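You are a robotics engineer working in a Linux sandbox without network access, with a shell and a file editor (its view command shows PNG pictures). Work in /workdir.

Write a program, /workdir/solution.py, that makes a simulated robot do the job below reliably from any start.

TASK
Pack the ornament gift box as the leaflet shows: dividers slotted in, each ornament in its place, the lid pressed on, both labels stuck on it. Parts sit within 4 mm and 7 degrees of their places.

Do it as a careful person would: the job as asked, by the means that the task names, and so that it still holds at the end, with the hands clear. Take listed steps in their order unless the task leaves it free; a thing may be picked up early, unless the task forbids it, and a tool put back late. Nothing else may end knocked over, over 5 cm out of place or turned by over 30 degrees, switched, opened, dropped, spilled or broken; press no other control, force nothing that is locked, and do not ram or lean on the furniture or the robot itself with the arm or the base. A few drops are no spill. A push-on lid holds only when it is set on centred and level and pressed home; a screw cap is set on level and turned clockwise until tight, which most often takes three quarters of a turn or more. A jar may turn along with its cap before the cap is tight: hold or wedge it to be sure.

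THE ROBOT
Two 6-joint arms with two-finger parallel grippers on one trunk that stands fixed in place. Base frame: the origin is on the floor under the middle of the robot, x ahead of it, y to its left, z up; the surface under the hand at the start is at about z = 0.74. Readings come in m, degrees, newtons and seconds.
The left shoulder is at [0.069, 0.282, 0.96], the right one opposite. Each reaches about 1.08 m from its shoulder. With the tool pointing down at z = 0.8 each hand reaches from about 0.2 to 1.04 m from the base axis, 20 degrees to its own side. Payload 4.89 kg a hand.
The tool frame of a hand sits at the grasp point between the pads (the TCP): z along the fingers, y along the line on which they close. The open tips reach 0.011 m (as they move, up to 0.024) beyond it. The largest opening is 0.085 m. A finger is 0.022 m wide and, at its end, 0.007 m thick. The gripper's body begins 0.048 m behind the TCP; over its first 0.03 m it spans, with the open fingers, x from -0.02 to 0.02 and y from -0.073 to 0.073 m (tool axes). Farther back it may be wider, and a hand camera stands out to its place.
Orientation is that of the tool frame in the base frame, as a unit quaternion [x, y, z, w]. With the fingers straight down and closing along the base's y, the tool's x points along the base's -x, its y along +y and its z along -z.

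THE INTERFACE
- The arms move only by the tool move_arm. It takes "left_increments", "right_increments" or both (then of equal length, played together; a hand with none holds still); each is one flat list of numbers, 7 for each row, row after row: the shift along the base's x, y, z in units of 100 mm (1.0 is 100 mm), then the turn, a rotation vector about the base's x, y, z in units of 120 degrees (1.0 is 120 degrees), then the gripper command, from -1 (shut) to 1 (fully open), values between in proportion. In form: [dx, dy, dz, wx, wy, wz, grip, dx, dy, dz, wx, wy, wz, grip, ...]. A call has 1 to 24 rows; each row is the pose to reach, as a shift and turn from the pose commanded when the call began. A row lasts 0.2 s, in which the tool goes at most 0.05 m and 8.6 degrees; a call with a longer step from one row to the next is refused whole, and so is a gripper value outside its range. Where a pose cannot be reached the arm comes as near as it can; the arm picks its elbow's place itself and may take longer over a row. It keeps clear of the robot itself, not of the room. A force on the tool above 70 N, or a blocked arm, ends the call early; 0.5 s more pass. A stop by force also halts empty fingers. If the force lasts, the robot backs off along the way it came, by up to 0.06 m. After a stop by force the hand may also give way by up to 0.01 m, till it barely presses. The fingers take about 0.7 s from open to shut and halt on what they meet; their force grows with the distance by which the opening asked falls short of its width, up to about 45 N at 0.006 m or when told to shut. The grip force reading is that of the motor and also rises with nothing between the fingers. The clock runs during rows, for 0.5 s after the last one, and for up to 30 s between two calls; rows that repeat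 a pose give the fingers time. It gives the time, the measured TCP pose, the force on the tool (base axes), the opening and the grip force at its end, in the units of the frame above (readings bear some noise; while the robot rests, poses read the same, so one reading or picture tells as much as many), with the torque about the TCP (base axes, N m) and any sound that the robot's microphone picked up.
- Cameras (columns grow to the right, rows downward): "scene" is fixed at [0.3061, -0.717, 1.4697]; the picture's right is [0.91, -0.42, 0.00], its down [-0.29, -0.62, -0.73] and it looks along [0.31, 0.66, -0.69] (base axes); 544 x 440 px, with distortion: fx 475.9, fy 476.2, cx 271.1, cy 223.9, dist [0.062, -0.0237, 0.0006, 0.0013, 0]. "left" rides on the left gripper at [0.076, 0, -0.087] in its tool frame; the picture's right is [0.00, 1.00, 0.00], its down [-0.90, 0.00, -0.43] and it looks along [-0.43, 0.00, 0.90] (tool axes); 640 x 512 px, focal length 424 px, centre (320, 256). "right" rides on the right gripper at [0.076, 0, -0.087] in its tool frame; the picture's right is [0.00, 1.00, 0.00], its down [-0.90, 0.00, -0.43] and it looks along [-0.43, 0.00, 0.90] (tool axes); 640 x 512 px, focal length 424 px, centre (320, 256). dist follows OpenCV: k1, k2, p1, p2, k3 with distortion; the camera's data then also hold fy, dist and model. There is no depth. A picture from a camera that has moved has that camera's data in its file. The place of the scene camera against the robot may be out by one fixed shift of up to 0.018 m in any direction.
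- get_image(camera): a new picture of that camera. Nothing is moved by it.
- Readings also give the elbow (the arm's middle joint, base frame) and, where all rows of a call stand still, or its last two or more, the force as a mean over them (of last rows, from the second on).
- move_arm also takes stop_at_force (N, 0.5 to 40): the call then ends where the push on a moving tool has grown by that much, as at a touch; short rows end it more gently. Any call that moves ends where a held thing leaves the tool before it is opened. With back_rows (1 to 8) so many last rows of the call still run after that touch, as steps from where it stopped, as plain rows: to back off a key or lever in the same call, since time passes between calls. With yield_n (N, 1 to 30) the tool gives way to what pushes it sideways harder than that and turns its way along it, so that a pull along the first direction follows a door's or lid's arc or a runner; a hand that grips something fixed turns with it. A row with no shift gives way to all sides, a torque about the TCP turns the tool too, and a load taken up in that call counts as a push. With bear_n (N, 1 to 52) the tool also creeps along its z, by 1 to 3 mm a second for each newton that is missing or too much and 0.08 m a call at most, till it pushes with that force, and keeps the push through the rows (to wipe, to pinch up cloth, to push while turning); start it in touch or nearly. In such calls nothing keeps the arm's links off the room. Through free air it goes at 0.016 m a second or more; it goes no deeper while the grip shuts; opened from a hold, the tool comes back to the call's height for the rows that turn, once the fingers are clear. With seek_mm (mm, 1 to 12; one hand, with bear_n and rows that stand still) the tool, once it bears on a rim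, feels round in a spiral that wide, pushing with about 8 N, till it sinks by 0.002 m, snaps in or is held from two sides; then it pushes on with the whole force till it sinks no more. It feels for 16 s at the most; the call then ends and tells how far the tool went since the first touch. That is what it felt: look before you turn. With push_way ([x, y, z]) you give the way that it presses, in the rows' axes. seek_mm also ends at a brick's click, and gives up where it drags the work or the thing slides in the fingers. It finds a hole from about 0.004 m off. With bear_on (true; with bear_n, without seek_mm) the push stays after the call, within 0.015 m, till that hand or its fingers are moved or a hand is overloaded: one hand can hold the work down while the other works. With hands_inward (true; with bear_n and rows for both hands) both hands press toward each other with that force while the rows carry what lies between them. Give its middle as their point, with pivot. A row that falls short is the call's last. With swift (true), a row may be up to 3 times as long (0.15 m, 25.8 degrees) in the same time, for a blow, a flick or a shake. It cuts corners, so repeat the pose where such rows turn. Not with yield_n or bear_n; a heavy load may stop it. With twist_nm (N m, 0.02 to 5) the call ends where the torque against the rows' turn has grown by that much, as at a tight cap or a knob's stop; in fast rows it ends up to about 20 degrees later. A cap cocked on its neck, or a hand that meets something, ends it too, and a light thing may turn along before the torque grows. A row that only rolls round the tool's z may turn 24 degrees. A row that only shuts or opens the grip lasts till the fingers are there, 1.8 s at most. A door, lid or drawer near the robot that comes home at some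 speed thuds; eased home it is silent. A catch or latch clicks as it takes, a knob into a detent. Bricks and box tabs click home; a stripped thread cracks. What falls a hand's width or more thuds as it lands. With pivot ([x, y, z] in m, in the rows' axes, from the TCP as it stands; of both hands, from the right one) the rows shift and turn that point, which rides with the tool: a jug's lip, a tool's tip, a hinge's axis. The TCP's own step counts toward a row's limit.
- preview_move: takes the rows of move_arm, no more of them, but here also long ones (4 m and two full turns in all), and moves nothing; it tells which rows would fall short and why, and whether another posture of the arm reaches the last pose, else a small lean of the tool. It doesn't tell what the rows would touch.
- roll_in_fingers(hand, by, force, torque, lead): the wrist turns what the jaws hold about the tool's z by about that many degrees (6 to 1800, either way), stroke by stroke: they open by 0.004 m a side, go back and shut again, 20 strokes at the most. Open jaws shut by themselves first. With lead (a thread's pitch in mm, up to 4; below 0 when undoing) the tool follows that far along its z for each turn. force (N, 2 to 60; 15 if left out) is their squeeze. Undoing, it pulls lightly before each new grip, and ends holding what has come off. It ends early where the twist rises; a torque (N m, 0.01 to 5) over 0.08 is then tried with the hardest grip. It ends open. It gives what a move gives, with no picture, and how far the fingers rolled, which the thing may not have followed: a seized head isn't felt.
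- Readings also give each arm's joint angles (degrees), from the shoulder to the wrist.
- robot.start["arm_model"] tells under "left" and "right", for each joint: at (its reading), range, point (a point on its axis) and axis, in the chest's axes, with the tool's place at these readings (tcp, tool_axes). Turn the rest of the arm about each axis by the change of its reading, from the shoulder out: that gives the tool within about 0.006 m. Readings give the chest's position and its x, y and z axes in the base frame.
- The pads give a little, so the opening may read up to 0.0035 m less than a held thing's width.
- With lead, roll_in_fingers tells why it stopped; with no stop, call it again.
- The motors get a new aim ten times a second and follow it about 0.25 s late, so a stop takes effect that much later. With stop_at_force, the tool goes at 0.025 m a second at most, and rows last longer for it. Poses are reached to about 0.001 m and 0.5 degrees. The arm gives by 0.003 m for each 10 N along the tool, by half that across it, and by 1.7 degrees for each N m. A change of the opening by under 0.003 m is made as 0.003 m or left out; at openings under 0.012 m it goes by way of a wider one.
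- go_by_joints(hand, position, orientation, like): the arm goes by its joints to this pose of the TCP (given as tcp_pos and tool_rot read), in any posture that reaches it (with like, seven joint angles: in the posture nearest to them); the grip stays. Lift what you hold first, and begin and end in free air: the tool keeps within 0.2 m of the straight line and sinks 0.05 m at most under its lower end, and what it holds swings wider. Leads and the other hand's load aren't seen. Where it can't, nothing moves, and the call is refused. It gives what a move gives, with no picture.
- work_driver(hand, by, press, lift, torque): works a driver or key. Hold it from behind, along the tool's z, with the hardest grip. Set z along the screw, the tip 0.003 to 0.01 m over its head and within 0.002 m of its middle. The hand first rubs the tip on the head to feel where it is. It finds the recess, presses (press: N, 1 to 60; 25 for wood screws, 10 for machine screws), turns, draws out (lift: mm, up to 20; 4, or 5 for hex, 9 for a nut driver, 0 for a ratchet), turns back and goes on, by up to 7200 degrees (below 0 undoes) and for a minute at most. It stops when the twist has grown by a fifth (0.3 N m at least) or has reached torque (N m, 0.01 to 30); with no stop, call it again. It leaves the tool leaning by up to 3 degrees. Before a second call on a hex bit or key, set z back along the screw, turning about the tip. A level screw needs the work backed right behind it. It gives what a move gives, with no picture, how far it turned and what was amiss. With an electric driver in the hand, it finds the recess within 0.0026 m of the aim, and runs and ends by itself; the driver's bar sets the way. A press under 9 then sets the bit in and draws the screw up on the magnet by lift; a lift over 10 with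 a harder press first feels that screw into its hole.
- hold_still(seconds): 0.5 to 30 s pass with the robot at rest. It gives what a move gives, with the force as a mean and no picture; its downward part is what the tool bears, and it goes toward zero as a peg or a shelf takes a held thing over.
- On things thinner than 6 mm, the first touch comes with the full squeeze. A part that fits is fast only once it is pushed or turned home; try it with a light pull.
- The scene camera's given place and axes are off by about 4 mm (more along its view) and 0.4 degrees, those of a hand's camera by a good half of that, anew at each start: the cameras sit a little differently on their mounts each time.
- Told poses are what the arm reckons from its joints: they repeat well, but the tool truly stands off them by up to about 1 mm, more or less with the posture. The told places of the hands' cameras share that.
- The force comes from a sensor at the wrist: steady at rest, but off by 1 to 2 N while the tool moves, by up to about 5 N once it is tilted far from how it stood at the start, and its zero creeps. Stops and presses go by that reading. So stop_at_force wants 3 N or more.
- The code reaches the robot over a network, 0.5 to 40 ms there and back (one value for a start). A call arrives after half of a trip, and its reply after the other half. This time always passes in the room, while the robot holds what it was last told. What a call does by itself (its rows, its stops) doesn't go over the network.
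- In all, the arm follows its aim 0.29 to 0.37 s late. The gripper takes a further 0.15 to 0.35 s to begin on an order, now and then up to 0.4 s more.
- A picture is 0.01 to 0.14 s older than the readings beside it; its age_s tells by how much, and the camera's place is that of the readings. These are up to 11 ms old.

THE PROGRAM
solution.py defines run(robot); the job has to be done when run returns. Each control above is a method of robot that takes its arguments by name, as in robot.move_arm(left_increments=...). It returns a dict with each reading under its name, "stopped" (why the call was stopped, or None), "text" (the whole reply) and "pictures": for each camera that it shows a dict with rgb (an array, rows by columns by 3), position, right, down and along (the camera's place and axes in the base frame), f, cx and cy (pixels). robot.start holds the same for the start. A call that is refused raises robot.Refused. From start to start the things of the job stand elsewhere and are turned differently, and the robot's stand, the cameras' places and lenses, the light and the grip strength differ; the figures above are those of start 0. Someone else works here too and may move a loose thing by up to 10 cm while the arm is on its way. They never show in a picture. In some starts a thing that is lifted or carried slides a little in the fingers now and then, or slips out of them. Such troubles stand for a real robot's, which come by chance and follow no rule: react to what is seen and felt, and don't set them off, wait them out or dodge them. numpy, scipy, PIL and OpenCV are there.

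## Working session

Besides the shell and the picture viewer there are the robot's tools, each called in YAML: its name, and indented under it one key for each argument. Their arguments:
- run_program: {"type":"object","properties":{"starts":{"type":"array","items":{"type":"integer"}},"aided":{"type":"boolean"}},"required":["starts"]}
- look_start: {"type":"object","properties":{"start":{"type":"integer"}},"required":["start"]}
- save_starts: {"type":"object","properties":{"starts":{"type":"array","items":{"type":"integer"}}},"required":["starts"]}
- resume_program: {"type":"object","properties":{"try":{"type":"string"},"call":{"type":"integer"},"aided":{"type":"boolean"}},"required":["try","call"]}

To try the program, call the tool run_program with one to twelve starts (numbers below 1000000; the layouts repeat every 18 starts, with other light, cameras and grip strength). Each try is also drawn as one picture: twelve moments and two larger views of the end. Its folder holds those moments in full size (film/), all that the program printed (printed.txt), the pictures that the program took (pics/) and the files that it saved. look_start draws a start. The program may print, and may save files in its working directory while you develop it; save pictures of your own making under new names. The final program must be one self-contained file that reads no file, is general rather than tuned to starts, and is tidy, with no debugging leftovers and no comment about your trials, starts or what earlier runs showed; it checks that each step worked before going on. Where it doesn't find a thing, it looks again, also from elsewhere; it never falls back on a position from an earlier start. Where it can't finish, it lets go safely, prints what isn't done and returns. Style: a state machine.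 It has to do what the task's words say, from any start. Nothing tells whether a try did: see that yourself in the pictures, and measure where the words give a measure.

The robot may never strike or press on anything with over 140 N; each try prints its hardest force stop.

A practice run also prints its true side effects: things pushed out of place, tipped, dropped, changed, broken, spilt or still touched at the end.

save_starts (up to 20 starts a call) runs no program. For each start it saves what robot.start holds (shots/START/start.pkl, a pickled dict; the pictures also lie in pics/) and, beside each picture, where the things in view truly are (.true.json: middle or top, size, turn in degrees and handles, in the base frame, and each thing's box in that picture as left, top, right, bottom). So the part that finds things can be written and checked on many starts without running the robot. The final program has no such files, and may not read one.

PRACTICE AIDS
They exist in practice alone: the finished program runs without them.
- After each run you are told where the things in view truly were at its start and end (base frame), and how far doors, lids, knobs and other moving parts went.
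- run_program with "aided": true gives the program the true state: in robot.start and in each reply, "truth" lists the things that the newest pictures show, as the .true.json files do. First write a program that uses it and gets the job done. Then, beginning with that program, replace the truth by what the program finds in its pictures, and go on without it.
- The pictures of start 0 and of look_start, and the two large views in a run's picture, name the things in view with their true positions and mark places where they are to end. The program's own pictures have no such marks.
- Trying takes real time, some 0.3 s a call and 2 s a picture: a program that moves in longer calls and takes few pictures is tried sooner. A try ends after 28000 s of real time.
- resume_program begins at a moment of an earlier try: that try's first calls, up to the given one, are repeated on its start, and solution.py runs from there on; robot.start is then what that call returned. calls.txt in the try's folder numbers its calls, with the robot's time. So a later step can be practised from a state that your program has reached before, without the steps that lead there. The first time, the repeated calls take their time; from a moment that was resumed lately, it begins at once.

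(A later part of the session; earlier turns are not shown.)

```bash
cd /workdir && cat src/10_geometry.py src/20_view.py src/25_outline.py
```

```text
import itertools
from collections import Counter
from contextlib import suppress
from copy import copy
from dataclasses import dataclass, replace
from enum import Enum
from functools import cached_property, lru_cache

import cv2
import numpy as np
from scipy.ndimage import map_coordinates
from scipy.optimize import least_squares
from scipy.spatial.transform import Rotation

MM = 0.001
UP = np.array([0.0, 0.0, 1.0])
TABLE = 0.74
FLOOR = TABLE + 0.004                       # inside of the tray
RIM = TABLE + 0.044
DOWNWARD = np.diag([-1.0, 1.0, -1.0])       # tool axes at yaw 0
CAMERA_AT = np.array([0.076, 0.0, -0.087])  # in tool axes
CAMERA_ALONG = np.array([-0.431, 0.0, 0.902])


# ------------------------------------------------------------------ geometry

def turn(vector):
    """Rotation matrix of a rotation vector in degrees."""
    return Rotation.from_rotvec(vector, degrees=True).as_matrix()


def spin(yaw):
    return turn([0.0, 0.0, yaw])


def heading(yaw):
    return np.array([np.cos(np.radians(yaw)), np.sin(np.radians(yaw)), 0.0])


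def bearing(vector):
    return float(np.degrees(np.arctan2(vector[1], vector[0])))


def wrap(angle, period=360.0):
    return (angle + period / 2) % period - period / 2


def length(vector):
    return float(np.linalg.norm(vector))


def flat(vector):
    return np.array([vector[0], vector[1], 0.0])


def at_height(point, z):
    return np.array([point[0], point[1], z])


@dataclass
class Frame:
    """Where a thing is: its origin and its turn about the vertical. If it is not level,
    `pitch` lowers its +x end and `roll` turns it about its x."""
    pos: np.ndarray
    yaw: float
    pitch: float = 0.0
    roll: float = 0.0

    @cached_property
    def axes(self):
        return Rotation.from_euler("ZYX", [self.yaw, self.pitch, self.roll], degrees=True).as_matrix()

    def place(self, local):
        return self.pos + np.asarray(local, float) @ self.axes.T

    def local(self, point):
        return (np.asarray(point) - self.pos) @ self.axes

    def moved(self, change):
        """Changed by (dx, dy, dyaw[, dz, dpitch, droll]), in millimetres and degrees."""
        dx, dy, dyaw, dz, dpitch, droll = np.r_[change, np.zeros(6 - len(change))]
        return Frame(self.pos + MM * np.array([dx, dy, dz]), self.yaw + dyaw, self.pitch + dpitch, self.roll + droll)


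def frame_from(pos, axes):
    return Frame(np.array(pos, float), *Rotation.from_matrix(axes).as_euler("ZYX", degrees=True))


def tip_reach(opening):
    """How far the finger tips stand out beyond the TCP."""
    return float(np.interp(opening, [0.0, 0.02, 0.035, 0.05, 0.065, 0.085],
                           [0.024, 0.0238, 0.0227, 0.0207, 0.0176, 0.011]))


def corners(xs, ys, zs):
    return np.array(list(itertools.product(xs, ys, zs)), float)


# ------------------------------------------------------------------ pictures

class View:
    """A picture of a hand camera, with that camera's place."""

    def __init__(self, picture, opening, mount, grey=None):
        self.grey = grey
        self.rgb = picture["rgb"].astype(np.float32)
        self.f = picture["f"]
        self.centre = np.array([picture["cx"], picture["cy"]])
        self.told_pos = np.array(picture["position"], float)
        axes = np.column_stack([picture["right"], picture["down"], picture["along"]])
        self.told_axes = Rotation.from_matrix(axes).as_matrix()
        self.remount(mount)
        self.clear = self._beside_fingers(opening)
        self.smooth = cv2.GaussianBlur(self.rgb, (0, 0), 0.7)

    def remount(self, mount):
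        """Applies the camera's error on its mount: shift (mm) and turn (degrees)."""
        self.pos = self.told_pos + self.told_axes @ mount[:3] * MM
        self.axes = self.told_axes @ turn(mount[3:])

    def _beside_fingers(self, opening):
        tool_to_camera = np.array([[0.0, 1.0, 0.0], [-0.902, 0.0, -0.431], CAMERA_ALONG])
        tip, half = tip_reach(opening), opening / 2
        pad = corners((-0.011, 0.011), (half, half + 0.013), (tip - 0.04, tip))
        links = np.vstack([corners((-0.014, 0.014), (half, half + 0.03), (tip - 0.04,)),
                           corners((-0.02, 0.02), (0.02, 0.07), (-0.07,))])
        hidden = np.zeros(self.rgb.shape[:2], np.uint8)
        for part, side in itertools.product((pad, links), (1, -1)):
            seen = (part * [1, side, 1] - CAMERA_AT) @ tool_to_camera.T
            pixels = self.centre + self.f * seen[:, :2] / seen[:, 2:]
            cv2.fillConvexPoly(hidden, cv2.convexHull(pixels.astype(np.int32)), 1)
        hidden = cv2.dilate(hidden, np.ones((25, 25), np.uint8))
        hidden[:3], hidden[-3:], hidden[:, :3], hidden[:, -3:] = 1, 1, 1, 1
        return hidden == 0

    def project(self, points):
        seen = (np.asarray(points) - self.pos) @ self.axes
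        return self.centre + self.f * seen[..., :2] / np.maximum(seen[..., 2:], 1e-3)

    def rays(self, pixels):
        offsets = (np.asarray(pixels, float) - self.centre) / self.f
        rays = np.concatenate([offsets, np.ones_like(offsets[..., :1])], -1) @ self.axes.T
        return rays / np.linalg.norm(rays, axis=-1, keepdims=True)

    def on_level(self, pixels, z):
        rays = self.rays(pixels)
        return self.pos + rays * (z - self.pos[2]) / np.minimum(rays[..., 2:], -1e-3)

    def lookup(self, image, pixels):
        """Values of the nearest pixels; outside the picture, those of its border."""
        columns = np.clip(np.rint(pixels[..., 0]), 0, image.shape[1] - 1).astype(int)
        rows = np.clip(np.rint(pixels[..., 1]), 0, image.shape[0] - 1).astype(int)
        return image[rows, columns]

    def sees(self, points):
        return self.lookup(self.clear, self.project(points))

    def sample(self, image, pixels):
        pixels = np.asarray(pixels, np.float32)
        grid = pixels.reshape(len(pixels), -1, 2)
        values = cv2.remap(image, grid[..., 0], grid[..., 1], cv2.INTER_LINEAR,
                           borderMode=cv2.BORDER_REPLICATE)
        return values.reshape(pixels.shape[:-1] + image.shape[2:])

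    def scale(self, point):
        """Pixels to a metre at a point."""
        return self.f / ((point - self.pos) @ self.axes[:, 2])

    @cached_property
    def colours(self):
        """Masks of the colours that stand out from both the grey table and kraft card."""
        logs = np.log(self.smooth + 4) - self.grey
        warm, blue = logs[..., 0] - logs[..., 1], logs[..., 2] - logs[..., 1]
        redness, light = warm + 0.8 * blue, logs.max(-1)
        return {"red": redness > 0.55,
                "brown": (redness > 0.11) & (redness <= 0.55) & (blue < -0.1),
                "gold": (redness < -0.15) & (warm > 0.06),
                "green": (redness < -0.13) & (warm <= 0.06) & (light < -0.25),
                "lime": (redness < -0.13) & (warm <= 0.06) & (light > 0.1),
                "olive": (redness < -0.13) & (light <= 0.1),
                "kraft": (np.abs(redness) < 0.11) & (blue < -0.14),
                "silver": (np.abs(warm) < 0.13) & (np.abs(blue) < 0.2)}


def table_grey(views):
    """The logarithm of the bare table's colour, as one camera sees it."""
    spots = corners(np.arange(0.35, 0.95, 0.005), np.arange(-0.5, 0.55, 0.005), (TABLE,))
    logs = np.vstack([np.log(v.lookup(v.smooth, v.project(spots[v.sees(spots)])) + 4) for v in views])
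    coolness = logs[:, 2] - logs[:, 0]
    return np.median(logs[np.abs(coolness - np.percentile(coolness, 85)) < 0.08], 0)

# ------------------------------------------------------------------ fitting outlines

WARMER = np.array([1.0, 0.0, -1.0])
LIGHTER = np.array([0.33, 0.34, 0.33])
REDDER = np.array([1.0, 0.0, 0.0])


@dataclass
class Edge:
    """A straight edge. Seen from above, its left side exceeds its right side in `cue`.
    With `facing`, it shows only to a camera that stands on that side of it."""
    start: tuple
    end: tuple
    cue: np.ndarray
    facing: tuple = (0.0, 0.0, 0.0)


class Outline:
    """The edges of a thing, as points along them in the thing's own frame."""

    def __init__(self, edges, spacing=0.005):
        rows = []
        for edge in edges:
            start, run = np.array(edge.start, float), np.subtract(edge.end, edge.start)
            count = max(2, int(length(run) / spacing))
            rows += [np.r_[start + run * (k + 0.5) / count, run / length(run), edge.cue, edge.facing]
                     for k in range(count)]
        self.points, self.tangents, self.cues, self.facing = np.hsplit(np.array(rows), 4)

    def in_view(self, view, spots, axes):
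        """For the thing at each spot: pixels, leftward normals and what can be seen."""
        points = np.asarray(spots)[..., None, :] + self.points @ axes.T
        pixels = view.project(points)
        along = view.project(points + MM * self.tangents @ axes.T) - pixels
        along /= np.linalg.norm(along, axis=-1, keepdims=True) + 1e-9
        shown = ((view.pos - points) * (self.facing @ axes.T)).sum(-1) >= 0
        return pixels, along[..., ::-1] * [1, -1], shown, shown & view.lookup(view.clear, pixels)

    def contrast(self, colours_at, width, scale):
        """How plainly the edges show, given the colours at a distance in pixels across them."""
        left, right = colours_at(width), colours_at(-width)
        return ((left - right) * self.cues).sum(-1) / (20 + (left + right).mean(-1) / 2)

    def score(self, views, spots, axes, step):
        """How well it shows at each spot, to within a step."""
        total, weight = 0.0, 0.0
        for view in views:
            pixels, normals, shown, seen = self.in_view(view, spots, axes)
            scale = view.f / length(spots.mean(0) - view.pos)
            contrast = self.contrast(lambda k: view.sample(view.smooth, pixels + k * normals),
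                                     max(1.5, step * scale), scale)
            total = total + (contrast / (np.abs(contrast) + 0.15) * seen).sum(1)
            weight = weight + 0.3 * shown.sum(1) + 0.7 * seen.sum(1)
        return total / np.maximum(weight, 1)


class Lines(Outline):
    """An outline of thin light lines, as on clear plastic."""

    def contrast(self, colours_at, width, scale):
        middle, left, right = (colours_at(k * max(2.0, 0.0016 * scale)).mean(-1) for k in (0, 1, -1))
        return 3 * (middle - np.maximum(left, right)) / (20 + middle)


class Creases(Outline):
    """An outline whose edges may be lighter on either side, as card is against card."""

    def contrast(self, colours_at, width, scale):
        left, right = colours_at(width), colours_at(-width)
        return 3 * np.maximum(np.abs(left - right).max(-1) / (20 + (left + right).mean(-1) / 2) - 0.025, 0)


def sides(half_x, half_y, z, middle=(0.0, 0.0)):
    """Start, end and outward direction of a level rectangle's sides, anticlockwise."""
    ring = np.array([(-1, -1), (1, -1), (1, 1), (-1, 1), (-1, -1)]) * [half_x, half_y] + middle
    outward = np.array([(0, -1, 0), (1, 0, 0), (0, 1, 0), (-1, 0, 0)], float)
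    return [((*a, z), (*b, z), out) for a, b, out in zip(ring, ring[1:], outward)]


def span(half, step):
    count = int(round(half / step))
    return np.arange(-count, count + 1) * step


def search_outline(views, outline, spots, yaws, step, handicap=0.0):
    """The score and frame, out of these spots and yaws, at which the outline shows best."""
    best = (-np.inf, None)
    for yaw in yaws:
        score = outline.score(views, spots, spin(yaw), step) - handicap
        if score.max() > best[0]:
            best = (float(score.max()), Frame(spots[score.argmax()], float(yaw)))
    return best


def home_in(views, outline, frame, reach, yaw_reach, finest=0.0006):
    """Searches round a frame in ever finer steps. Where the pictures leave it open, the frame stays."""
    radius = np.linalg.norm(outline.points[:, :2], axis=1).max()
    start, pull = frame.pos, 0.04 / reach
    while True:
        step = max(reach / 6, finest)
        yaw_step = np.degrees(step / radius)
        spots = frame.pos + corners(span(reach, step), span(reach, step), (0.0,))
        score, frame = search_outline(views, outline, spots, frame.yaw + span(yaw_reach, yaw_step), step,
                                      pull * np.linalg.norm(spots - start, axis=1))
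        if step <= finest:
            return score, frame
        reach, yaw_reach = 2 * step, min(2 * yaw_step, yaw_reach)


def measure_edges(view, outline, frame, window=2.5):
    """The nearest edge at each point of an outline: indices, pixels and normals."""
    pixels, normals, _, seen = outline.in_view(view, frame.pos, frame.axes)
    steps = span(window, 0.25)
    grid = (pixels[:, None] + steps[:, None, None, None] * normals[:, None]
            + span(3, 1)[:, None] * (normals[:, None, ::-1] * [1, -1]))
    contrast = outline.contrast(lambda k: view.sample(view.smooth, grid + k * normals[:, None]).mean(2),
                                0.75, view.scale(frame.pos))
    peak = contrast.argmax(0)
    inner = np.clip(peak, 1, len(steps) - 2)
    before, top, after = (contrast[inner + k, np.arange(len(peak))] for k in (-1, 0, 1))
    offset = steps[inner] + 0.125 * (after - before) / (2 * top - before - after + 1e-6)
    good = seen & (peak == inner) & (top > 0.04)
    return np.flatnonzero(good), (pixels + offset[:, None] * normals)[good], normals[good]


def misfit(view, outline, frame, measured):
    index, pixels, normals = measured
    return ((view.project(frame.place(outline.points[index])) - pixels) * normals).sum(1)


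def fit_outline(views, outline, frame, free=3, both_ways=False):
    """Fits the first `free` figures of a frame to the edges near it: the share of the outline that agrees,
    and the frame. With `both_ways` it is the share of the lengthwise edges or of the others, whichever is less."""
    stiffness = np.array([0.05, 0.05, 0.05, 0.3, 0.05, 0.05])[:free]
    for _ in range(2):
        found = [measure_edges(view, outline, frame) for view in views]

        def errors(change):
            parts = [misfit(v, outline, frame.moved(change), m) for v, m in zip(views, found)]
            return np.concatenate(parts + [stiffness * change])

        result = least_squares(errors, np.zeros(free), loss="soft_l1", f_scale=0.3)
        frame = frame.moved(result.x)
    shown, seen = np.sum([outline.in_view(view, frame.pos, frame.axes)[2:] for view in views], 0)
    agreeing = np.concatenate([index for index, _, _ in found])[np.abs(result.fun[:-free]) < 0.8]
    lengthwise = np.abs(outline.tangents[:, 0]) > 0.5
    groups = (lengthwise, ~lengthwise) if both_ways else (lengthwise | ~lengthwise,)
    return min(group[agreeing].sum() / max(seen[group].sum(), shown[group].sum() / 2 / len(groups), 1)
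               for group in groups), frame


def fit_at_any_depth(view, outline, frame):
    """The frame in which a camera that is not yet calibrated sees an outline."""
    ray = (frame.pos - view.pos) / length(frame.pos - view.pos)
    tries = [home_in([view], outline, Frame(frame.pos + depth * ray, frame.yaw), 0.012, 3.0, 0.001)
             for depth in span(0.015, 0.003)]
    return fit_outline([view], outline, max(tries, key=lambda t: t[0])[1], free=4)


def calibrate(views, outline, frames):
    """A camera's error on its mount, from views of one thing and its rough frame in each."""
    frame, mount = Frame(at_height(frames[0].pos, RIM), frames[0].yaw), np.zeros(6)
    for _ in range(3):
        found = [measure_edges(v, outline, f) for v, f in zip(views, frames)]

        def errors(x):
            for view in views:
                view.remount(x[:6])
            parts = [misfit(v, outline, frame.moved(x[6:]), m) for v, m in zip(views, found)]
            return np.concatenate(parts + [np.repeat(x[:6] / [6, 6, 15, 0.6, 0.6, 0.6], 16)])

        result = least_squares(errors, np.r_[mount, 0, 0, 0], loss="soft_l1", f_scale=0.3)
        mount, frame = result.x[:6], frame.moved(result.x[6:])
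        errors(np.r_[mount, 0, 0, 0])
        frames = [frame] * len(views)
    return mount, frame, float(np.median(np.abs(result.fun[:-96])))
```

```bash
cd /workdir && cat src/26_fixtures.py src/27_ornaments.py src/28_fallen.py
```

```text
# ------------------------------------------------------------------ seeing the larger things

DIVIDER_TOP = TABLE + 0.042                 # as it stands in the rack
DIVIDER_HEIGHT = 0.036
LID_TOP = TABLE + 0.030                     # as it lies on the table
DISPENSER_TOP = TABLE + 0.040
LEAFLET_RISE = np.array([0.164, 0.0, 0.266])
RACK = [(0.108, -0.034), (0.078, 0.0), (0.078, 0.034)]   # half length and place of each divider


def divider_edges(half, y=0.0):
    edges = [Edge(a, b, REDDER) for a, b, _ in sides(half, 0.0015, 0.0, (0.0, y))]
    for side in (1, -1):
        face = [(side * x, y - side * 0.0015, z) for x, z in (
            (-half, 0), (-half, -DIVIDER_HEIGHT), (-0.06, -DIVIDER_HEIGHT),
            (0.06, -DIVIDER_HEIGHT), (half, -DIVIDER_HEIGHT), (half, 0))]
        edges += [Edge(face[k], face[k + 1], WARMER, (0, -side, 0)) for k in (0, 1, 3, 4)]
    return edges


def rack_outline(slots):
    """The rack with these dividers in it, as it stands out from the table."""
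    edges = [Edge(a, b, WARMER) for a, b, _ in sides(0.053, 0.044, -0.032)]
    for half, y in slots:
        edges += divider_edges(half, y)[4:]
        for first, last in ((-half, -0.06), (0.06, half)):
            edges += [Edge((first, y - 0.0015, 0), (last, y - 0.0015, 0), WARMER, (0, 1, 0)),
                      Edge((last, y + 0.0015, 0), (first, y + 0.0015, 0), WARMER, (0, -1, 0))]
    return Outline(edges, 0.011)


TRAY_SHAPE = ([Edge(a, b, WARMER, -out) for a, b, out in sides(0.112, 0.082, 0.0)]
              + [Edge(a, b, WARMER, out) for a, b, out in sides(0.112, 0.082, TABLE - RIM)])
TRAY_ROUGH = Outline(TRAY_SHAPE, 0.016)
TRAY_FINE = Outline(TRAY_SHAPE[:4]
                    + [Edge(a, b, LIGHTER, out) for a, b, out in sides(0.112, 0.082, 0.0)]
                    + [Edge(a, b, -LIGHTER, -out) for a, b, out in sides(0.109, 0.079, 0.0)])
LID = Lines([Edge(a, b, LIGHTER) for a, b, _ in sides(0.1133, 0.0833, 0.0)])
DISPENSER = Outline([Edge(a, b, np.array([0.0, 1.0, -1.0])) for a, b, _ in sides(0.0255, 0.0595, 0.0)], 0.004)
LEAFLET = Outline([Edge((0, 0.21, 0), (0, -0.21, 0), LIGHTER),
                   Edge((0, -0.21, 0), LEAFLET_RISE * 0.7 + (0, -0.21, 0), LIGHTER),
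                   Edge(LEAFLET_RISE * 0.7 + (0, 0.21, 0), (0, 0.21, 0), LIGHTER)], 0.015)
TABLE_END = Outline([Edge((0.42, 0, 0), (0.95, 0, 0), WARMER)], 0.01)


def scan(views, outline, spots, yaws, step):
    """Searches coarsely for an outline, and then finely: its score and frame."""
    _, frame = search_outline(views, outline, spots, yaws, step)
    return home_in(views, outline, frame, 1.5 * step, yaws[1] - yaws[0] if len(yaws) > 1 else 0.0, 0.001)


def on_kraft(views, spots):
    """Those of the spots at which some view shows kraft card."""
    masks = [cv2.blur(view.colours["kraft"].astype(np.float32), (15, 15)) > 0.3 for view in views]
    return spots[np.any([v.lookup(m & v.clear, v.project(spots)) for v, m in zip(views, masks)], 0)]


def find_tray(views):
    spots = on_kraft(views, corners(np.arange(0.3, 0.9, 0.01), np.arange(-0.3, 0.3, 0.01), (RIM,)))
    return scan(views, TRAY_ROUGH, spots, np.arange(0, 180, 5), 0.01) if len(spots) else (0.0, None)


def find_rack(views, slots, tray):
    spots = on_kraft(views, corners(np.arange(0.45, 1.1, 0.007), np.arange(-0.3, 0.3, 0.007), (TABLE + 0.015,)))
    spots = spots[(np.abs(tray.local(spots))[:, :2] > (0.14, 0.11)).any(1)] + (DIVIDER_TOP - TABLE - 0.015) * UP
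    return scan(views, rack_outline(slots), spots, np.arange(-170, 0, 6), 0.007) if len(spots) else (0.0, None)


def find_leaflet(views):
    spots = corners(np.arange(0.65, 1.15, 0.008), np.arange(-0.25, 0.25, 0.008), (TABLE,))
    return scan(views, LEAFLET, spots, span(6, 3), 0.008)


def find_left_wall(views):
    """The y of the wall at the table's left end, from the table's free right end."""
    spots = corners((0.0,), np.arange(-0.75, -0.45, 0.003), (TABLE,))
    return search_outline(views, TABLE_END, spots, [0.0], 0.003)[1].pos[1] + 1.255


def find_dispenser(views):
    """The dispenser's score and frame; the labels stand out over its -x side."""
    patches = []
    for view in views:
        mask = cv2.morphologyEx((view.colours["lime"] & view.clear).astype(np.uint8), cv2.MORPH_OPEN, disc(5))
        _, labels, stats, _ = cv2.connectedComponentsWithStats(mask)
        for k in np.flatnonzero(stats[1:, cv2.CC_STAT_AREA] > 300) + 1:
            patches.append(view.on_level(np.argwhere(labels == k)[:, ::-1], DISPENSER_TOP))
    best = (0.0, None)
    for points in patches:
        (x, y), (width, depth), yaw = cv2.minAreaRect((points[:, :2] / MM).astype(np.float32))
        frame = Frame(np.array([x * MM, y * MM, DISPENSER_TOP]), yaw + 90 * (width > depth))
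        score, frame = home_in(views, DISPENSER, frame, 0.01, 6.0)
        if score > best[0]:
            best = (score, Frame(frame.pos, wrap(frame.yaw + 180 * (frame.local(points.mean(0))[0] < 0))))
    return best


def fit_lid(view, bow, z):
    """The lid under a bow, its top at that height: the share of its outline that agrees, and its frame."""
    spots = at_height(bow, z) + corners(span(0.004, 0.001), span(0.004, 0.001), (0.0,))
    _, frame = search_outline([view], LID, spots, span(90, 0.5), 0.001)
    return fit_outline([view], LID, home_in([view], LID, frame, 0.002, 1.0)[1])


# ------------------------------------------------------------------ seeing ornaments

@dataclass
class Shape:
    """An ornament as a body of revolution about its own x, lying on its side."""
    colour: str
    profile: list          # (place along x, radius) in millimetres
    rest: float            # height of its middle over what it lies on
    rough: bool = None     # tells it from the other round thing of its colour
    gaps: float = 0.0      # size of the gaps between its coloured parts

    @cached_property
    def points(self):
        angles = np.radians(np.arange(0, 360, 10))
        return MM * np.array([(s, r * np.cos(a), r * np.sin(a)) for s, r in self.profile for a in angles])

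    @property
    def half(self):
        return self.points.max(0)


def ball(radius):
    return [(radius * np.cos(a), radius * np.sin(a)) for a in np.radians(np.arange(0, 181, 10))]


SHAPES = {
    "red": Shape("red", ball(17.5), 0.0175, False),
    "gold": Shape("gold", ball(17.5), 0.0175, False),
    "yarn": Shape("red", ball(16.5), 0.016, True),
    "cone": Shape("gold", [(-19.5, 6), (-14.5, 13), (-6.5, 15.5), (1.5, 14), (10.5, 9), (17.5, 2)], 0.0148, True, 0.008),
    "cinnamon": Shape("brown", [(-50, 13), (50, 13)], 0.012, gaps=0.011),
    "sprig": Shape("green", [(-48, 5), (-36, 12), (0, 14), (28, 13), (40, 5)], 0.014, gaps=0.007),
    "bow": Shape("red", ball(22.5), 0.04, True, 0.006),
}
BERRIES = MM * np.array([(-19.3, 3.4, 11), (-1.5, 4.2, 11), (5.1, -7.3, 11), (17.8, 3.2, 11), (24.3, 3.5, 11)])
BAUBLES = ("red", "gold")
BALLS = BAUBLES + ("yarn",)


@dataclass(eq=False)
class Thing:
    kind: str
    frame: Frame
    blur: float = 1.0      # the less, the better it was seen

    def extent(self):
        """Points round its outline."""
        half = SHAPES[self.kind].half
        return self.frame.place(corners((-half[0], 0, half[0]), (-half[1], half[1]), (0.0,)))


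def disc(size):
    return cv2.getStructuringElement(cv2.MORPH_ELLIPSE, (int(size) | 1,) * 2)


def solid(view, shape, point):
    """The mask of a shape's colour, with its gaps filled as is right for a thing at that point."""
    mask = view.colours[shape.colour].astype(np.uint8)
    if shape.colour == "brown":
        mask = cv2.morphologyEx(mask, cv2.MORPH_OPEN, disc(0.003 * view.scale(point)))
    return cv2.morphologyEx(mask, cv2.MORPH_CLOSE, disc(max(shape.gaps, 0.002) * view.scale(point)))


def is_rough(view, point):
    """Whether a round thing shows dark gaps all over."""
    offsets = 0.011 * view.scale(point) * np.dstack(np.meshgrid(*[span(1, 0.05)] * 2))
    patch = cv2.GaussianBlur(np.log(view.sample(view.rgb[..., 0], view.project(point) + offsets) + 10), (0, 0), 1)
    return np.median(cv2.morphologyEx(patch, cv2.MORPH_BLACKHAT, disc(9))) > 0.01


def stencil(shape, yaw, cell):
    """A kernel that gives the share of a shape that is coloured, less half that of its surround."""
    offsets = span(shape.half[0] + 0.012, cell)
    local = np.dstack([*np.meshgrid(offsets, offsets, indexing="ij"), np.zeros((len(offsets),) * 2)]) @ spin(yaw)
    places, radii = MM * np.array(sorted(shape.profile)).T
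    inside = np.abs(local[..., 1]) < np.interp(local[..., 0], places, radii, left=-1, right=-1) - MM
    margin, around = (cv2.dilate(inside.astype(np.uint8), disc(2 * w / cell)) > 0 for w in (0.005, 0.01))
    around &= ~margin
    return (inside / inside.sum() - 0.5 * around / around.sum()).astype(np.float32)


def spot_ornaments(view, level=TABLE + 0.017, cell=0.002):
    """All that looks like an ornament in a picture, the plainest first."""
    rows, columns = view.clear.shape
    covered = view.on_level(corners((0, columns), (0, rows), (0,))[:, :2], level)
    low, high = np.maximum(covered.min(0)[:2], (0.15, -0.75)), np.minimum(covered.max(0)[:2], (1.3, 0.8))
    xs, ys = np.arange(low[0], high[0], cell), np.arange(low[1], high[1], cell)
    grid = np.dstack([*np.meshgrid(xs, ys, indexing="ij"), np.full((len(xs), len(ys)), level)])
    pixels = view.project(grid)
    seen, found = view.lookup(view.clear, pixels), []
    for kind, shape in SHAPES.items():
        mask = solid(view, shape, view.on_level(view.centre, level)).astype(np.float32)
        plan = view.sample(mask, pixels) * seen
        yaws = np.arange(0, 180, 7.5) if shape.half[0] > 0.03 else [0.0]
        scores = np.array([cv2.filter2D(plan, -1, stencil(shape, yaw, cell)) for yaw in yaws])
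        best = scores.max(0)
        for i, j in np.argwhere((best > 0.5) & (best == cv2.dilate(best, disc(0.02 / cell)))):
            if shape.rough is None or shape.rough == is_rough(view, grid[i, j]):
                found.append((best[i, j], Thing(kind, Frame(grid[i, j], float(yaws[scores[:, i, j].argmax()])))))
    things = []
    for score, thing in sorted(found, key=lambda f: -f[0]):
        if all((np.abs(t.frame.local(thing.frame.pos)) > SHAPES[t.kind].half + 0.006).any() for t in things):
            thing.blur = length(view.pos - thing.frame.pos) + (not view.sees(thing.extent()).all())
            things.append(thing)
    return things


def depth_outside(mask):
    """For each pixel, how far it lies outside the mask; negative inside."""
    outside, inside = (cv2.distanceTransform(m, cv2.DIST_L2, cv2.DIST_MASK_PRECISE) for m in (1 - mask, mask))
    return cv2.GaussianBlur(np.where(mask > 0, 0.5 - inside, outside - 0.5), (0, 0), 1)


def silhouette(view, points, count=90):
    """Points at even steps along the outline that a convex body shows."""
    pixels = view.project(points)
    ring = cv2.convexHull(pixels.astype(np.float32), returnPoints=False)[:, 0]
    ring = np.r_[ring, ring[0]]
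    run = np.r_[0, np.cumsum(np.linalg.norm(np.diff(pixels[ring], axis=0), axis=1))]
    steps = np.linspace(0, run[-1], count, endpoint=False)
    return np.column_stack([np.interp(steps, run, values) for values in points[ring].T])


def fit_ornament(views, kind, frame, yaw_play=50.0, z_play=1.0):
    """Fits an ornament's silhouette: the share of it that agrees, and its frame.
    The plays tell by how many degrees and millimetres the given frame may be out."""
    shape, start, change = SHAPES[kind], frame, np.zeros(5)
    maps = [depth_outside(solid(view, shape, frame.pos)) / (MM * view.scale(frame.pos)) for view in views]
    stiffness = np.repeat([0.02, 0.02, 1 / yaw_play, 1 / z_play, 2.0], 8) / 8 ** 0.5
    for loss, scale in (("soft_l1", 2.0), ("soft_l1", 1.0), ("cauchy", 1.0), ("cauchy", 1.0)):
        rims = [silhouette(view, frame.place(shape.points)) for view in views]
        rims = [frame.local(rim[view.sees(rim)]) for view, rim in zip(views, rims)]

        def errors(x):
            parts = [map_coordinates(m, v.project(start.moved(x[:4]).place(rim)).T[::-1], order=1, mode="nearest") - x[4]
                     for v, m, rim in zip(views, maps, rims)]
            return np.concatenate(parts + [stiffness * np.repeat(x, 8)])

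        result = least_squares(errors, change, loss=loss, f_scale=scale, ftol=1e-3)
        change, frame = result.x, start.moved(result.x[:4])
    misses = np.abs(result.fun[:-len(stiffness)])
    core = frame.place(0.6 * shape.points)
    filled = np.mean(np.concatenate([v.lookup(m, v.project(core[v.sees(core)])) < 0 for v, m in zip(views, maps)] + [[0]]))
    return filled * (misses < 1 + shape.gaps / 0.005).sum() / max(len(misses), 30), frame


def match_berries(views, frame):
    """The share of a sprig's berries that show where they should, and the frame in which they do."""
    maps = [cv2.GaussianBlur(v.colours["red"].astype(np.float32), (0, 0), 0.0015 * v.scale(frame.pos)) for v in views]
    best = (0.0, frame)
    for reach, step, yaws in ((0.012, 0.0015, np.r_[span(12, 3), 180 + span(12, 3)]), (0.002, 0.0005, span(3, 0.5))):
        heights = span(reach / 3, step) if len(views) > 1 else (0.0,)
        spots = best[1].pos + corners(span(reach, step), span(reach, step), heights)
        for yaw in best[1].yaw + yaws:
            berries = spots[:, None] + BERRIES @ spin(yaw).T
            score = np.mean([v.sample(m, v.project(berries)).mean(1) for v, m in zip(views, maps)], 0)
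            if score.max() > best[0]:
                best = (float(score.max()), Frame(spots[score.argmax()], float(yaw)))
    return best


def find_cap(views, kind, centre):
    """The direction from a bauble's middle to its cap; None if no view shows the cap."""
    heights = np.linspace(-1, 1, 3000)
    angles = np.arange(len(heights)) * np.pi * (3 - 5 ** 0.5)
    ways = np.column_stack([np.sqrt(1 - heights ** 2) * wave(angles) for wave in (np.cos, np.sin)] + [heights])
    best = (0.55, None)
    for view in views:
        shown = ways[ways @ (view.pos - centre) > 0.45 * length(view.pos - centre)]
        bare = view.colours["silver"] & ~view.colours[SHAPES[kind].colour]
        spot = disc(0.0085 * view.scale(centre)).astype(np.float32)
        shares = cv2.filter2D(bare.astype(np.float32), -1, spot / spot.sum())
        score = view.lookup(shares, view.project(centre + 0.019 * shown))
        score *= view.lookup(bare, view.project(centre + 0.0175 * shown))
        if score.max() > best[0]:
            way = shown[score > score.max() - 0.05].mean(0)
            best = (float(score.max()), way / length(way))
    return best[1]


# ------------------------------------------------------------------ seeing a divider that lies anyhow

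def rolled(frame, angle):
    """A divider's frame, turned about its middle line."""
    turned, middle = replace(frame, roll=wrap(frame.roll + angle)), -DIVIDER_HEIGHT / 2 * UP
    return replace(turned, pos=turned.pos + frame.place(middle) - turned.place(middle))


def box_edges(half, middle):
    """The edges of each face of a box that are longer than card is thick."""
    edges = []
    for normal, run, side, border in itertools.product(np.eye(3), np.eye(3), (1, -1), (1, -1)):
        if normal @ run == 0 and run @ half > 0.005:
            mid = middle + (side * normal + border * np.cross(normal, run)) * half
            edges.append(Edge(mid - run * half, mid + run * half, LIGHTER, side * normal))
    return edges


def card_outline(half, spacing):
    """A divider, from the middle of its top edge; its short ends count as much as its long sides."""
    edges = box_edges(np.array([half, 0.0015, DIVIDER_HEIGHT / 2]), -DIVIDER_HEIGHT / 2 * UP)
    return Creases(edges + [e for e in edges if e.start[0] == e.end[0]] * 2, spacing)


def slot_outline(half):
    """The long divider has two slots in its top edge, a short one has one in its bottom edge."""
    slots = [(x, -0.011) for x in (-0.0573, 0.0573)] if half > 0.1 else [(0.0, -0.025)]
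    return Creases([Edge((x + dx, y, z - 0.006), (x + dx, y, z + 0.006), LIGHTER, (0, y, 0))
                    for x, z in slots for dx in (-0.002, 0.002) for y in (-0.0015, 0.0015)], 0.002)


def without(view, lines):
    """A view in which these lines, given by their ends, are blanked out."""
    mask = np.ones(view.clear.shape, np.uint8)
    cv2.polylines(mask, np.rint(view.project(lines)).astype(np.int32), False, 0, 5)
    blanked = copy(view)
    blanked.clear = view.clear & (mask > 0)
    return blanked


def card_lines(view):
    """The longer straight edges of kraft card in a view, as the rays to both their ends."""
    detector = cv2.createLineSegmentDetector(quant=1.0)
    ends = np.vstack([detector.detect(np.clip(view.rgb[..., k], 0, 255).astype(np.uint8))[0] for k in (0, 2)])
    ends = ends.reshape(-1, 2, 2)
    pixels = np.linspace(ends[:, 0], ends[:, 1], 20, axis=1)
    near_kraft = cv2.dilate(view.colours["kraft"].astype(np.uint8), disc(7)) > 0
    share = view.lookup(near_kraft & view.clear, pixels).mean(1)
    return view.rays(ends[(share > 0.5) & (np.linalg.norm(ends[:, 1] - ends[:, 0], axis=1) > 40)])


def lines_in_space(views, count=10):
    """The ends of the plainest low edges that two of the views agree on."""
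    lines, found = [card_lines(view) for view in views], []
    for (view, rays), (other, other_rays) in itertools.permutations(zip(views, lines), 2):
        normals = np.cross(other_rays[:, 0], other_rays[:, 1])
        reach = (normals @ (other.pos - view.pos))[:, None, None] / np.einsum("mk,nek->mne", normals, rays)
        found.append((view.pos + reach[..., None] * rays).reshape(-1, 2, 3))
    found = np.vstack(found)
    run = found[:, 1] - found[:, 0]
    size = np.linalg.norm(run, axis=1)
    found = found[(np.abs(found[..., 2] - TABLE - 0.045) < 0.05).all(1) & (size < 0.23) & (np.abs(run[:, 2]) < 0.7 * size)]
    if not len(found):
        return []
    score = 0.0
    for view in views:
        pixels = view.project(np.linspace(found[:, 0], found[:, 1], 24, axis=1))
        along = pixels[:, -1:] - pixels[:, :1]
        across = 1.5 * along[..., ::-1] * [1, -1] / np.linalg.norm(along, axis=-1, keepdims=True)
        contrast = Creases.contrast(None, lambda k: view.sample(view.smooth, pixels + k * across), 1, None)
        score = score + (contrast / (contrast + 0.15) * view.lookup(view.clear, pixels)).mean(1)
    best = []
    for ends in found[np.argsort(-score * np.linalg.norm(found[:, 1] - found[:, 0], axis=1) ** 0.3)[:400]]:
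        if all(np.linalg.norm(np.cross(ends - a, b - a), axis=1).max() > 0.003 * length(b - a) for a, b in best):
            best.append(ends)
    return best[:count]


def find_card(views, half):
    """A divider in any attitude: the score of its outline and its frame."""
    rough, fine, tries = card_outline(half, 0.018), card_outline(half, 0.004), []
    for start, end in lines_in_space(views):
        size = length(end - start)
        line = Frame((start + end) / 2, bearing(end - start), np.degrees(np.arcsin((start[2] - end[2]) / size)))
        spots = corners(span(max(half - size / 2, 0) + 0.004, 0.002), (-0.0015, 0.0015), (0.0,))
        scored = []
        for frame in (replace(line, roll=roll) for roll in range(-180, 180, 4)):
            if frame.place((0, 0, -DIVIDER_HEIGHT))[2] > TABLE - 0.004:
                score = rough.score(views, frame.place(spots), frame.axes, 0.0015)
                scored.append((score.max(), replace(frame, pos=frame.place(spots[score.argmax()]))))
        tries += sorted(scored, key=lambda t: -t[0])[:3]
    best = (0.0, None)
    for _, frame in sorted(tries, key=lambda t: -t[0])[:8]:
        frame = fit_outline(views, fine, fit_outline(views, fine, frame, 6)[1], 6)[1]
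        score = fine.score(views, frame.pos[None], frame.axes, 0.0)[0]
        best = max(best, (score, frame), key=lambda t: t[0])
    score, frame = best
    if frame is None:
        return best
    return score, max(frame, rolled(frame, 180), key=lambda f: 0.12 * f.axes[2, 2] + slot_outline(half).score(
        views, f.place(corners(span(0.001, 0.001), (0.0,), (0.0,))), f.axes, 0.0).max())
```

```bash
cd /workdir && cat src/30_arm.py
```

```text
# ------------------------------------------------------------------ arms

class Trouble(Exception):
    """A step did not go as planned."""


@dataclass
class Pose:
    """A tool pose. At `yaw` the hand camera looks that way and the fingers close across it;
    `lean` tips the fingers toward a level direction by its length in degrees."""
    pos: np.ndarray
    yaw: float
    lean: tuple = (0.0, 0.0, 0.0)

    @cached_property
    def axes(self):
        return turn([self.lean[1], -self.lean[0], 0.0]) @ spin(self.yaw) @ DOWNWARD

    def shifted(self, shift):
        return replace(self, pos=self.pos + shift)

    def raised(self, height):
        return self.shifted(height * UP)

    def at_height(self, z):
        return replace(self, pos=at_height(self.pos, z))

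    def backed(self, distance):
        return self.shifted(-distance * self.axes[:, 2])

    def toward(self, other, share):
        return Pose(self.pos + share * (other.pos - self.pos), self.yaw + share * (other.yaw - self.yaw),
                    np.add(self.lean, share * np.subtract(other.lean, self.lean)))


def pose_from(pos, axes, yaw_near):
    tilt = np.degrees(np.arccos(np.clip(-axes[2, 2], -1, 1)))
    lean = flat(axes[:, 2]) * tilt / (length(axes[:2, 2]) + 1e-9)
    upright = turn([-lean[1], lean[0], 0.0]) @ axes
    return Pose(np.array(pos, float), yaw_near + wrap(bearing(-upright[:, 0]) - yaw_near), lean)


def aimed(target, yaw, distance, lean=(0.0, 0.0, 0.0)):
    """The pose from which the hand camera looks straight at a target."""
    pose = Pose(np.zeros(3), yaw, lean)
    return pose.shifted(target - pose.axes @ (CAMERA_AT + distance * CAMERA_ALONG))


def tips_at(point, yaw, lean=(0.0, 0.0, 0.0), opening=0.0):
    """The pose that has the middle between the finger tips at a point."""
    return Pose(np.array(point, float), yaw, lean).backed(tip_reach(opening))


def steps_between(start, end, step, angle):
    """Poses from after `start` to `end`, no farther apart than that step and angle."""
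    change = np.degrees(Rotation.from_matrix(end.axes @ start.axes.T).magnitude())
    count = int(max(length(end.pos - start.pos) / step, max(change, abs(end.yaw - start.yaw)) / angle)) + 1
    return [start.toward(end, (k + 1) / count) for k in range(count)]


@lru_cache(maxsize=None)
def hand_spheres(opening):
    """The hand as rows of x, y, z and radius in tool axes, a safety margin included."""
    tip, half = tip_reach(opening), opening / 2
    section = [(0, 0), (6.5, 0), (6.5, 6), (13, 8), (13, 16), (0, 12), (13, 26), (13, 36), (24, 44)]
    finger = [(x, half + y * MM, tip - z * MM, 0.002) for x in span(0.011, 0.0055) for y, z in section]
    knuckle = [(x, y, z, 0.012) for x in (-0.011, 0.011) for y, z in (
        (half + 0.02, -0.026), (0.038 + 0.3 * opening, -0.045), (0.053 + 0.13 * opening, -0.064), (0.015, -0.055))]
    side = np.array(finger + knuckle)
    return np.vstack([side, side * [1, -1, 1, 1], (0, 0, -0.1, 0.048), (0, 0, -0.14, 0.048), (0, 0, -0.19, 0.05),
                      (0.082, 0, -0.1, 0.034), (0.05, 0, -0.12, 0.03), (-0.035, 0, -0.098, 0.032)])


class Arm:
    """One arm with its gripper and camera."""
    UPPER, FORE, SIDE_STEP, WRIST, HAND = 0.425, 0.392, 0.134, 0.1, 0.242

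    def __init__(self, robot, name):
        self.robot, self.name = robot, name
        self.side = 1.0 if name == "left" else -1.0
        self.base = np.array([0.06, 0.42 * self.side, 0.96])
        self.reading = robot.start
        self.partner = None
        self.mount = np.zeros(6)
        self.grey = None
        self.asked = 0.085
        self.load = None        # while it carries something: spheres round that, in tool axes
        self.park = Pose(np.array([0.4, 0.35 if name == "left" else -0.46, 1.08]), 0.0)
        self.pose = pose_from(*self._measured(), 0.0)

    def _measured(self):
        quaternion = self.reading[self.name + "_tool_rot"]
        return np.array(self.reading[self.name + "_tcp_pos"]), Rotation.from_quat(quaternion).as_matrix()

    @property
    def opening(self):
        return self.reading[self.name + "_gripper_width"]

    @property
    def force(self):
        return np.array(self.reading[self.name + "_ft_force"])

    @property
    def actual(self):
        return pose_from(*self._measured(), self.pose.yaw)

    @property
    def holds(self):
        """Whether something keeps the fingers apart."""
        return self.opening > self.asked + 0.0009

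    def outward(self, point):
        """The direction from the arm's base to a point."""
        return bearing(np.asarray(point) - self.base)

    def unwound(self, pose):
        """The same pose, its yaw counted as the wrist has to turn to it."""
        return replace(pose, yaw=self.outward(pose.pos) + wrap(pose.yaw - self.outward(pose.pos)))

    def joints(self, pose):
        """Elbow, forearm's end and the two wrist joints at a pose; None if it is out of range."""
        axes = pose.axes
        hand_root = pose.pos - self.HAND * axes[:, 2]
        radius = length(flat(hand_root - self.base))
        if radius < 0.25:
            return None
        ahead = heading(self.outward(hand_root) + self.side * np.degrees(np.arcsin(self.SIDE_STEP / radius)))
        left = np.cross(UP, ahead)
        link = np.cross(axes[:, 2], left)
        if length(link) < 0.3:
            return None
        link /= length(link)
        roll = np.degrees(np.arctan2(np.cross(axes[:, 0], link) @ axes[:, 2], -link @ axes[:, 0]))
        wrist = hand_root - self.WRIST * link
        forearm_end = wrist + self.side * self.SIDE_STEP * left
        reach = forearm_end - self.base
        distance = length(reach)
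        if not 0.17 < distance < self.UPPER + self.FORE - 0.005 or abs(roll) > 170:
            return None
        bend = np.arccos((self.UPPER ** 2 + distance ** 2 - self.FORE ** 2) / (2 * self.UPPER * distance))
        rise = np.arctan2(reach[2], reach @ ahead) + bend
        elbow = self.base + self.UPPER * (np.cos(rise) * ahead + np.sin(rise) * UP)
        return elbow, forearm_end, wrist, hand_root

    def spheres(self, pose, opening):
        """Forearm, hand and load at a pose, as rows of centre and radius; None if out of range."""
        joints = self.joints(pose)
        if joints is None:
            return None
        elbow, forearm_end, wrist, hand_root = joints
        links = np.vstack([np.linspace(elbow, forearm_end, 5), wrist, hand_root])
        hand = hand_spheres(round(opening, 3))
        hand = hand if self.load is None else np.vstack([hand, self.load])
        return np.vstack([np.c_[links, np.full(len(links), 0.07)],
                          np.c_[pose.pos + hand[:, :3] @ pose.axes.T, hand[:, 3]]])

    def _rows(self, poses, opening):
        rows = []
        for pose in poses:
            change = Rotation.from_matrix(pose.axes @ self.pose.axes.T).as_rotvec(degrees=True)
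            rows += [*(pose.pos - self.pose.pos) / 0.1, *change / 120, np.clip(opening / 0.0425 - 1, -1, 1)]
        return {self.name + "_increments": [float(value) for value in rows]}

    def _play(self, poses, opening, **options):
        """One call with a row for each pose. Returns why it stopped early, or None."""
        self.reading = self.partner.reading = self.robot.move_arm(**self._rows(poses, opening), **options)
        start, stopped = self.pose, self.reading["stopped"]
        self.pose, self.asked = poses[-1], opening
        if stopped:
            self.partner.pose, self.pose = self.partner.actual, self.actual
        if stopped and "on the row's line" in stopped:
            self.pose = min(steps_between(start, poses[-1], 0.0002, 5), key=self.distance)
        return stopped

    def distance(self, pose):
        return length(pose.pos - self.reading[self.name + "_tcp_pos"])

    def reaches(self, *poses):
        """Whether the robot says that it can go through these poses."""
        path = [self.pose, *poses]
        rows = [row for a, b in zip(path, path[1:]) for row in steps_between(a, b, 0.4, 60)]
        try:
            return "every row is in reach" in self.robot.preview_move(**self._rows(rows, self.asked))["text"]
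        except self.robot.Refused:
            return False

    def follow(self, *poses, step=0.045, opening=None, rest=1, **options):
        """Goes through the poses in straight lines. Returns why it stopped early, or None."""
        path = [self.pose, *poses]
        rows = [row for a, b in zip(path, path[1:]) for row in steps_between(a, b, step, 7.5)] + path[-1:] * rest
        while rows:
            part, rows = rows[:22], rows[22:]
            stopped = self._play(part, self.asked if opening is None else opening, **options)
            if stopped and "left the tool" in stopped and (self.load is None or self.holds):
                nearest = min(range(len(part)), key=lambda k: length(part[k].pos - self.pose.pos)
                              + 0.002 * abs(part[k].yaw - self.pose.yaw))
                rows = steps_between(self.pose, part[nearest], step, 7.5) + part[nearest + 1:] + rows
            elif stopped:
                return stopped
        return None

    def go(self, *poses, **options):
        """As `follow`, where nothing should be in the way."""
        stopped = self.follow(*poses, **options)
        if not stopped and self.distance(self.pose) > 0.002:
            stopped = self.follow(self.pose)
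        if not stopped and self.distance(self.pose) > 0.002:
            self.pose = self.actual
            stopped = self.follow(poses[-1], step=0.01)
        if stopped:
            raise Trouble(f"the {self.name} arm {stopped.split(';')[0]}")
        if self.distance(self.pose) > 0.004:
            self.pose = self.actual
            raise Trouble(f"the {self.name} arm fell short")

    def touch(self, pose, force, step=0.004):
        """Goes slowly to a pose; True if it met something with that force on the way."""
        stopped = self.follow(pose, step=step, rest=0, stop_at_force=force)
        if stopped and "force" not in stopped:
            raise Trouble(f"the {self.name} arm {stopped.split(';')[0]}")
        return bool(stopped)

    def bear_down(self, force):
        """Presses down with that force until this hand is next moved."""
        self._play([self.pose] * 5, self.asked, bear_n=force, bear_on=True, push_way=[0.0, 0.0, -1.0])

    def grip(self, opening):
        """Sets the fingers; opening them ends the carrying of a load."""
        if opening > self.asked:
            self.load = None
        self._play([self.pose] * 2, opening)

    def squeeze(self, opening):
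        """Closes the fingers on something and waits until they have come to rest."""
        pose = self.pose
        for _ in range(6):
            before = self.opening
            if not self._play(steps_between(self.pose, pose, 0.004, 5)[:20] + [pose], opening) \
                    and abs(self.opening - before) < 0.0004:
                return

    def look(self):
        picture = self.robot.get_image(camera=self.name)["pictures"][self.name]
        return View(picture, self.opening, self.mount, self.grey)


@dataclass
class Hold:
    """How a thing sits in the fingers: the tool's pose in the thing's own frame."""
    tool: Pose

    @staticmethod
    def of(frame, pose):
        return Hold(pose_from(frame.local(pose.pos), frame.axes.T @ pose.axes, pose.yaw - frame.yaw))

    def pose(self, arm, frame):
        """The tool's pose with the thing at a frame."""
        return arm.unwound(pose_from(frame.place(self.tool.pos), frame.axes @ self.tool.axes, 0.0))

    def frame(self, pose):
        """Where the thing is, with the tool at a pose."""
        axes = pose.axes @ self.tool.axes.T
        return frame_from(pose.pos - axes @ self.tool.pos, axes)

    def load(self, points, radius):
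        """Spheres round these points of the thing, in tool axes."""
        return np.c_[(np.asarray(points) - self.tool.pos) @ self.tool.axes, np.full(len(points), radius)]
```

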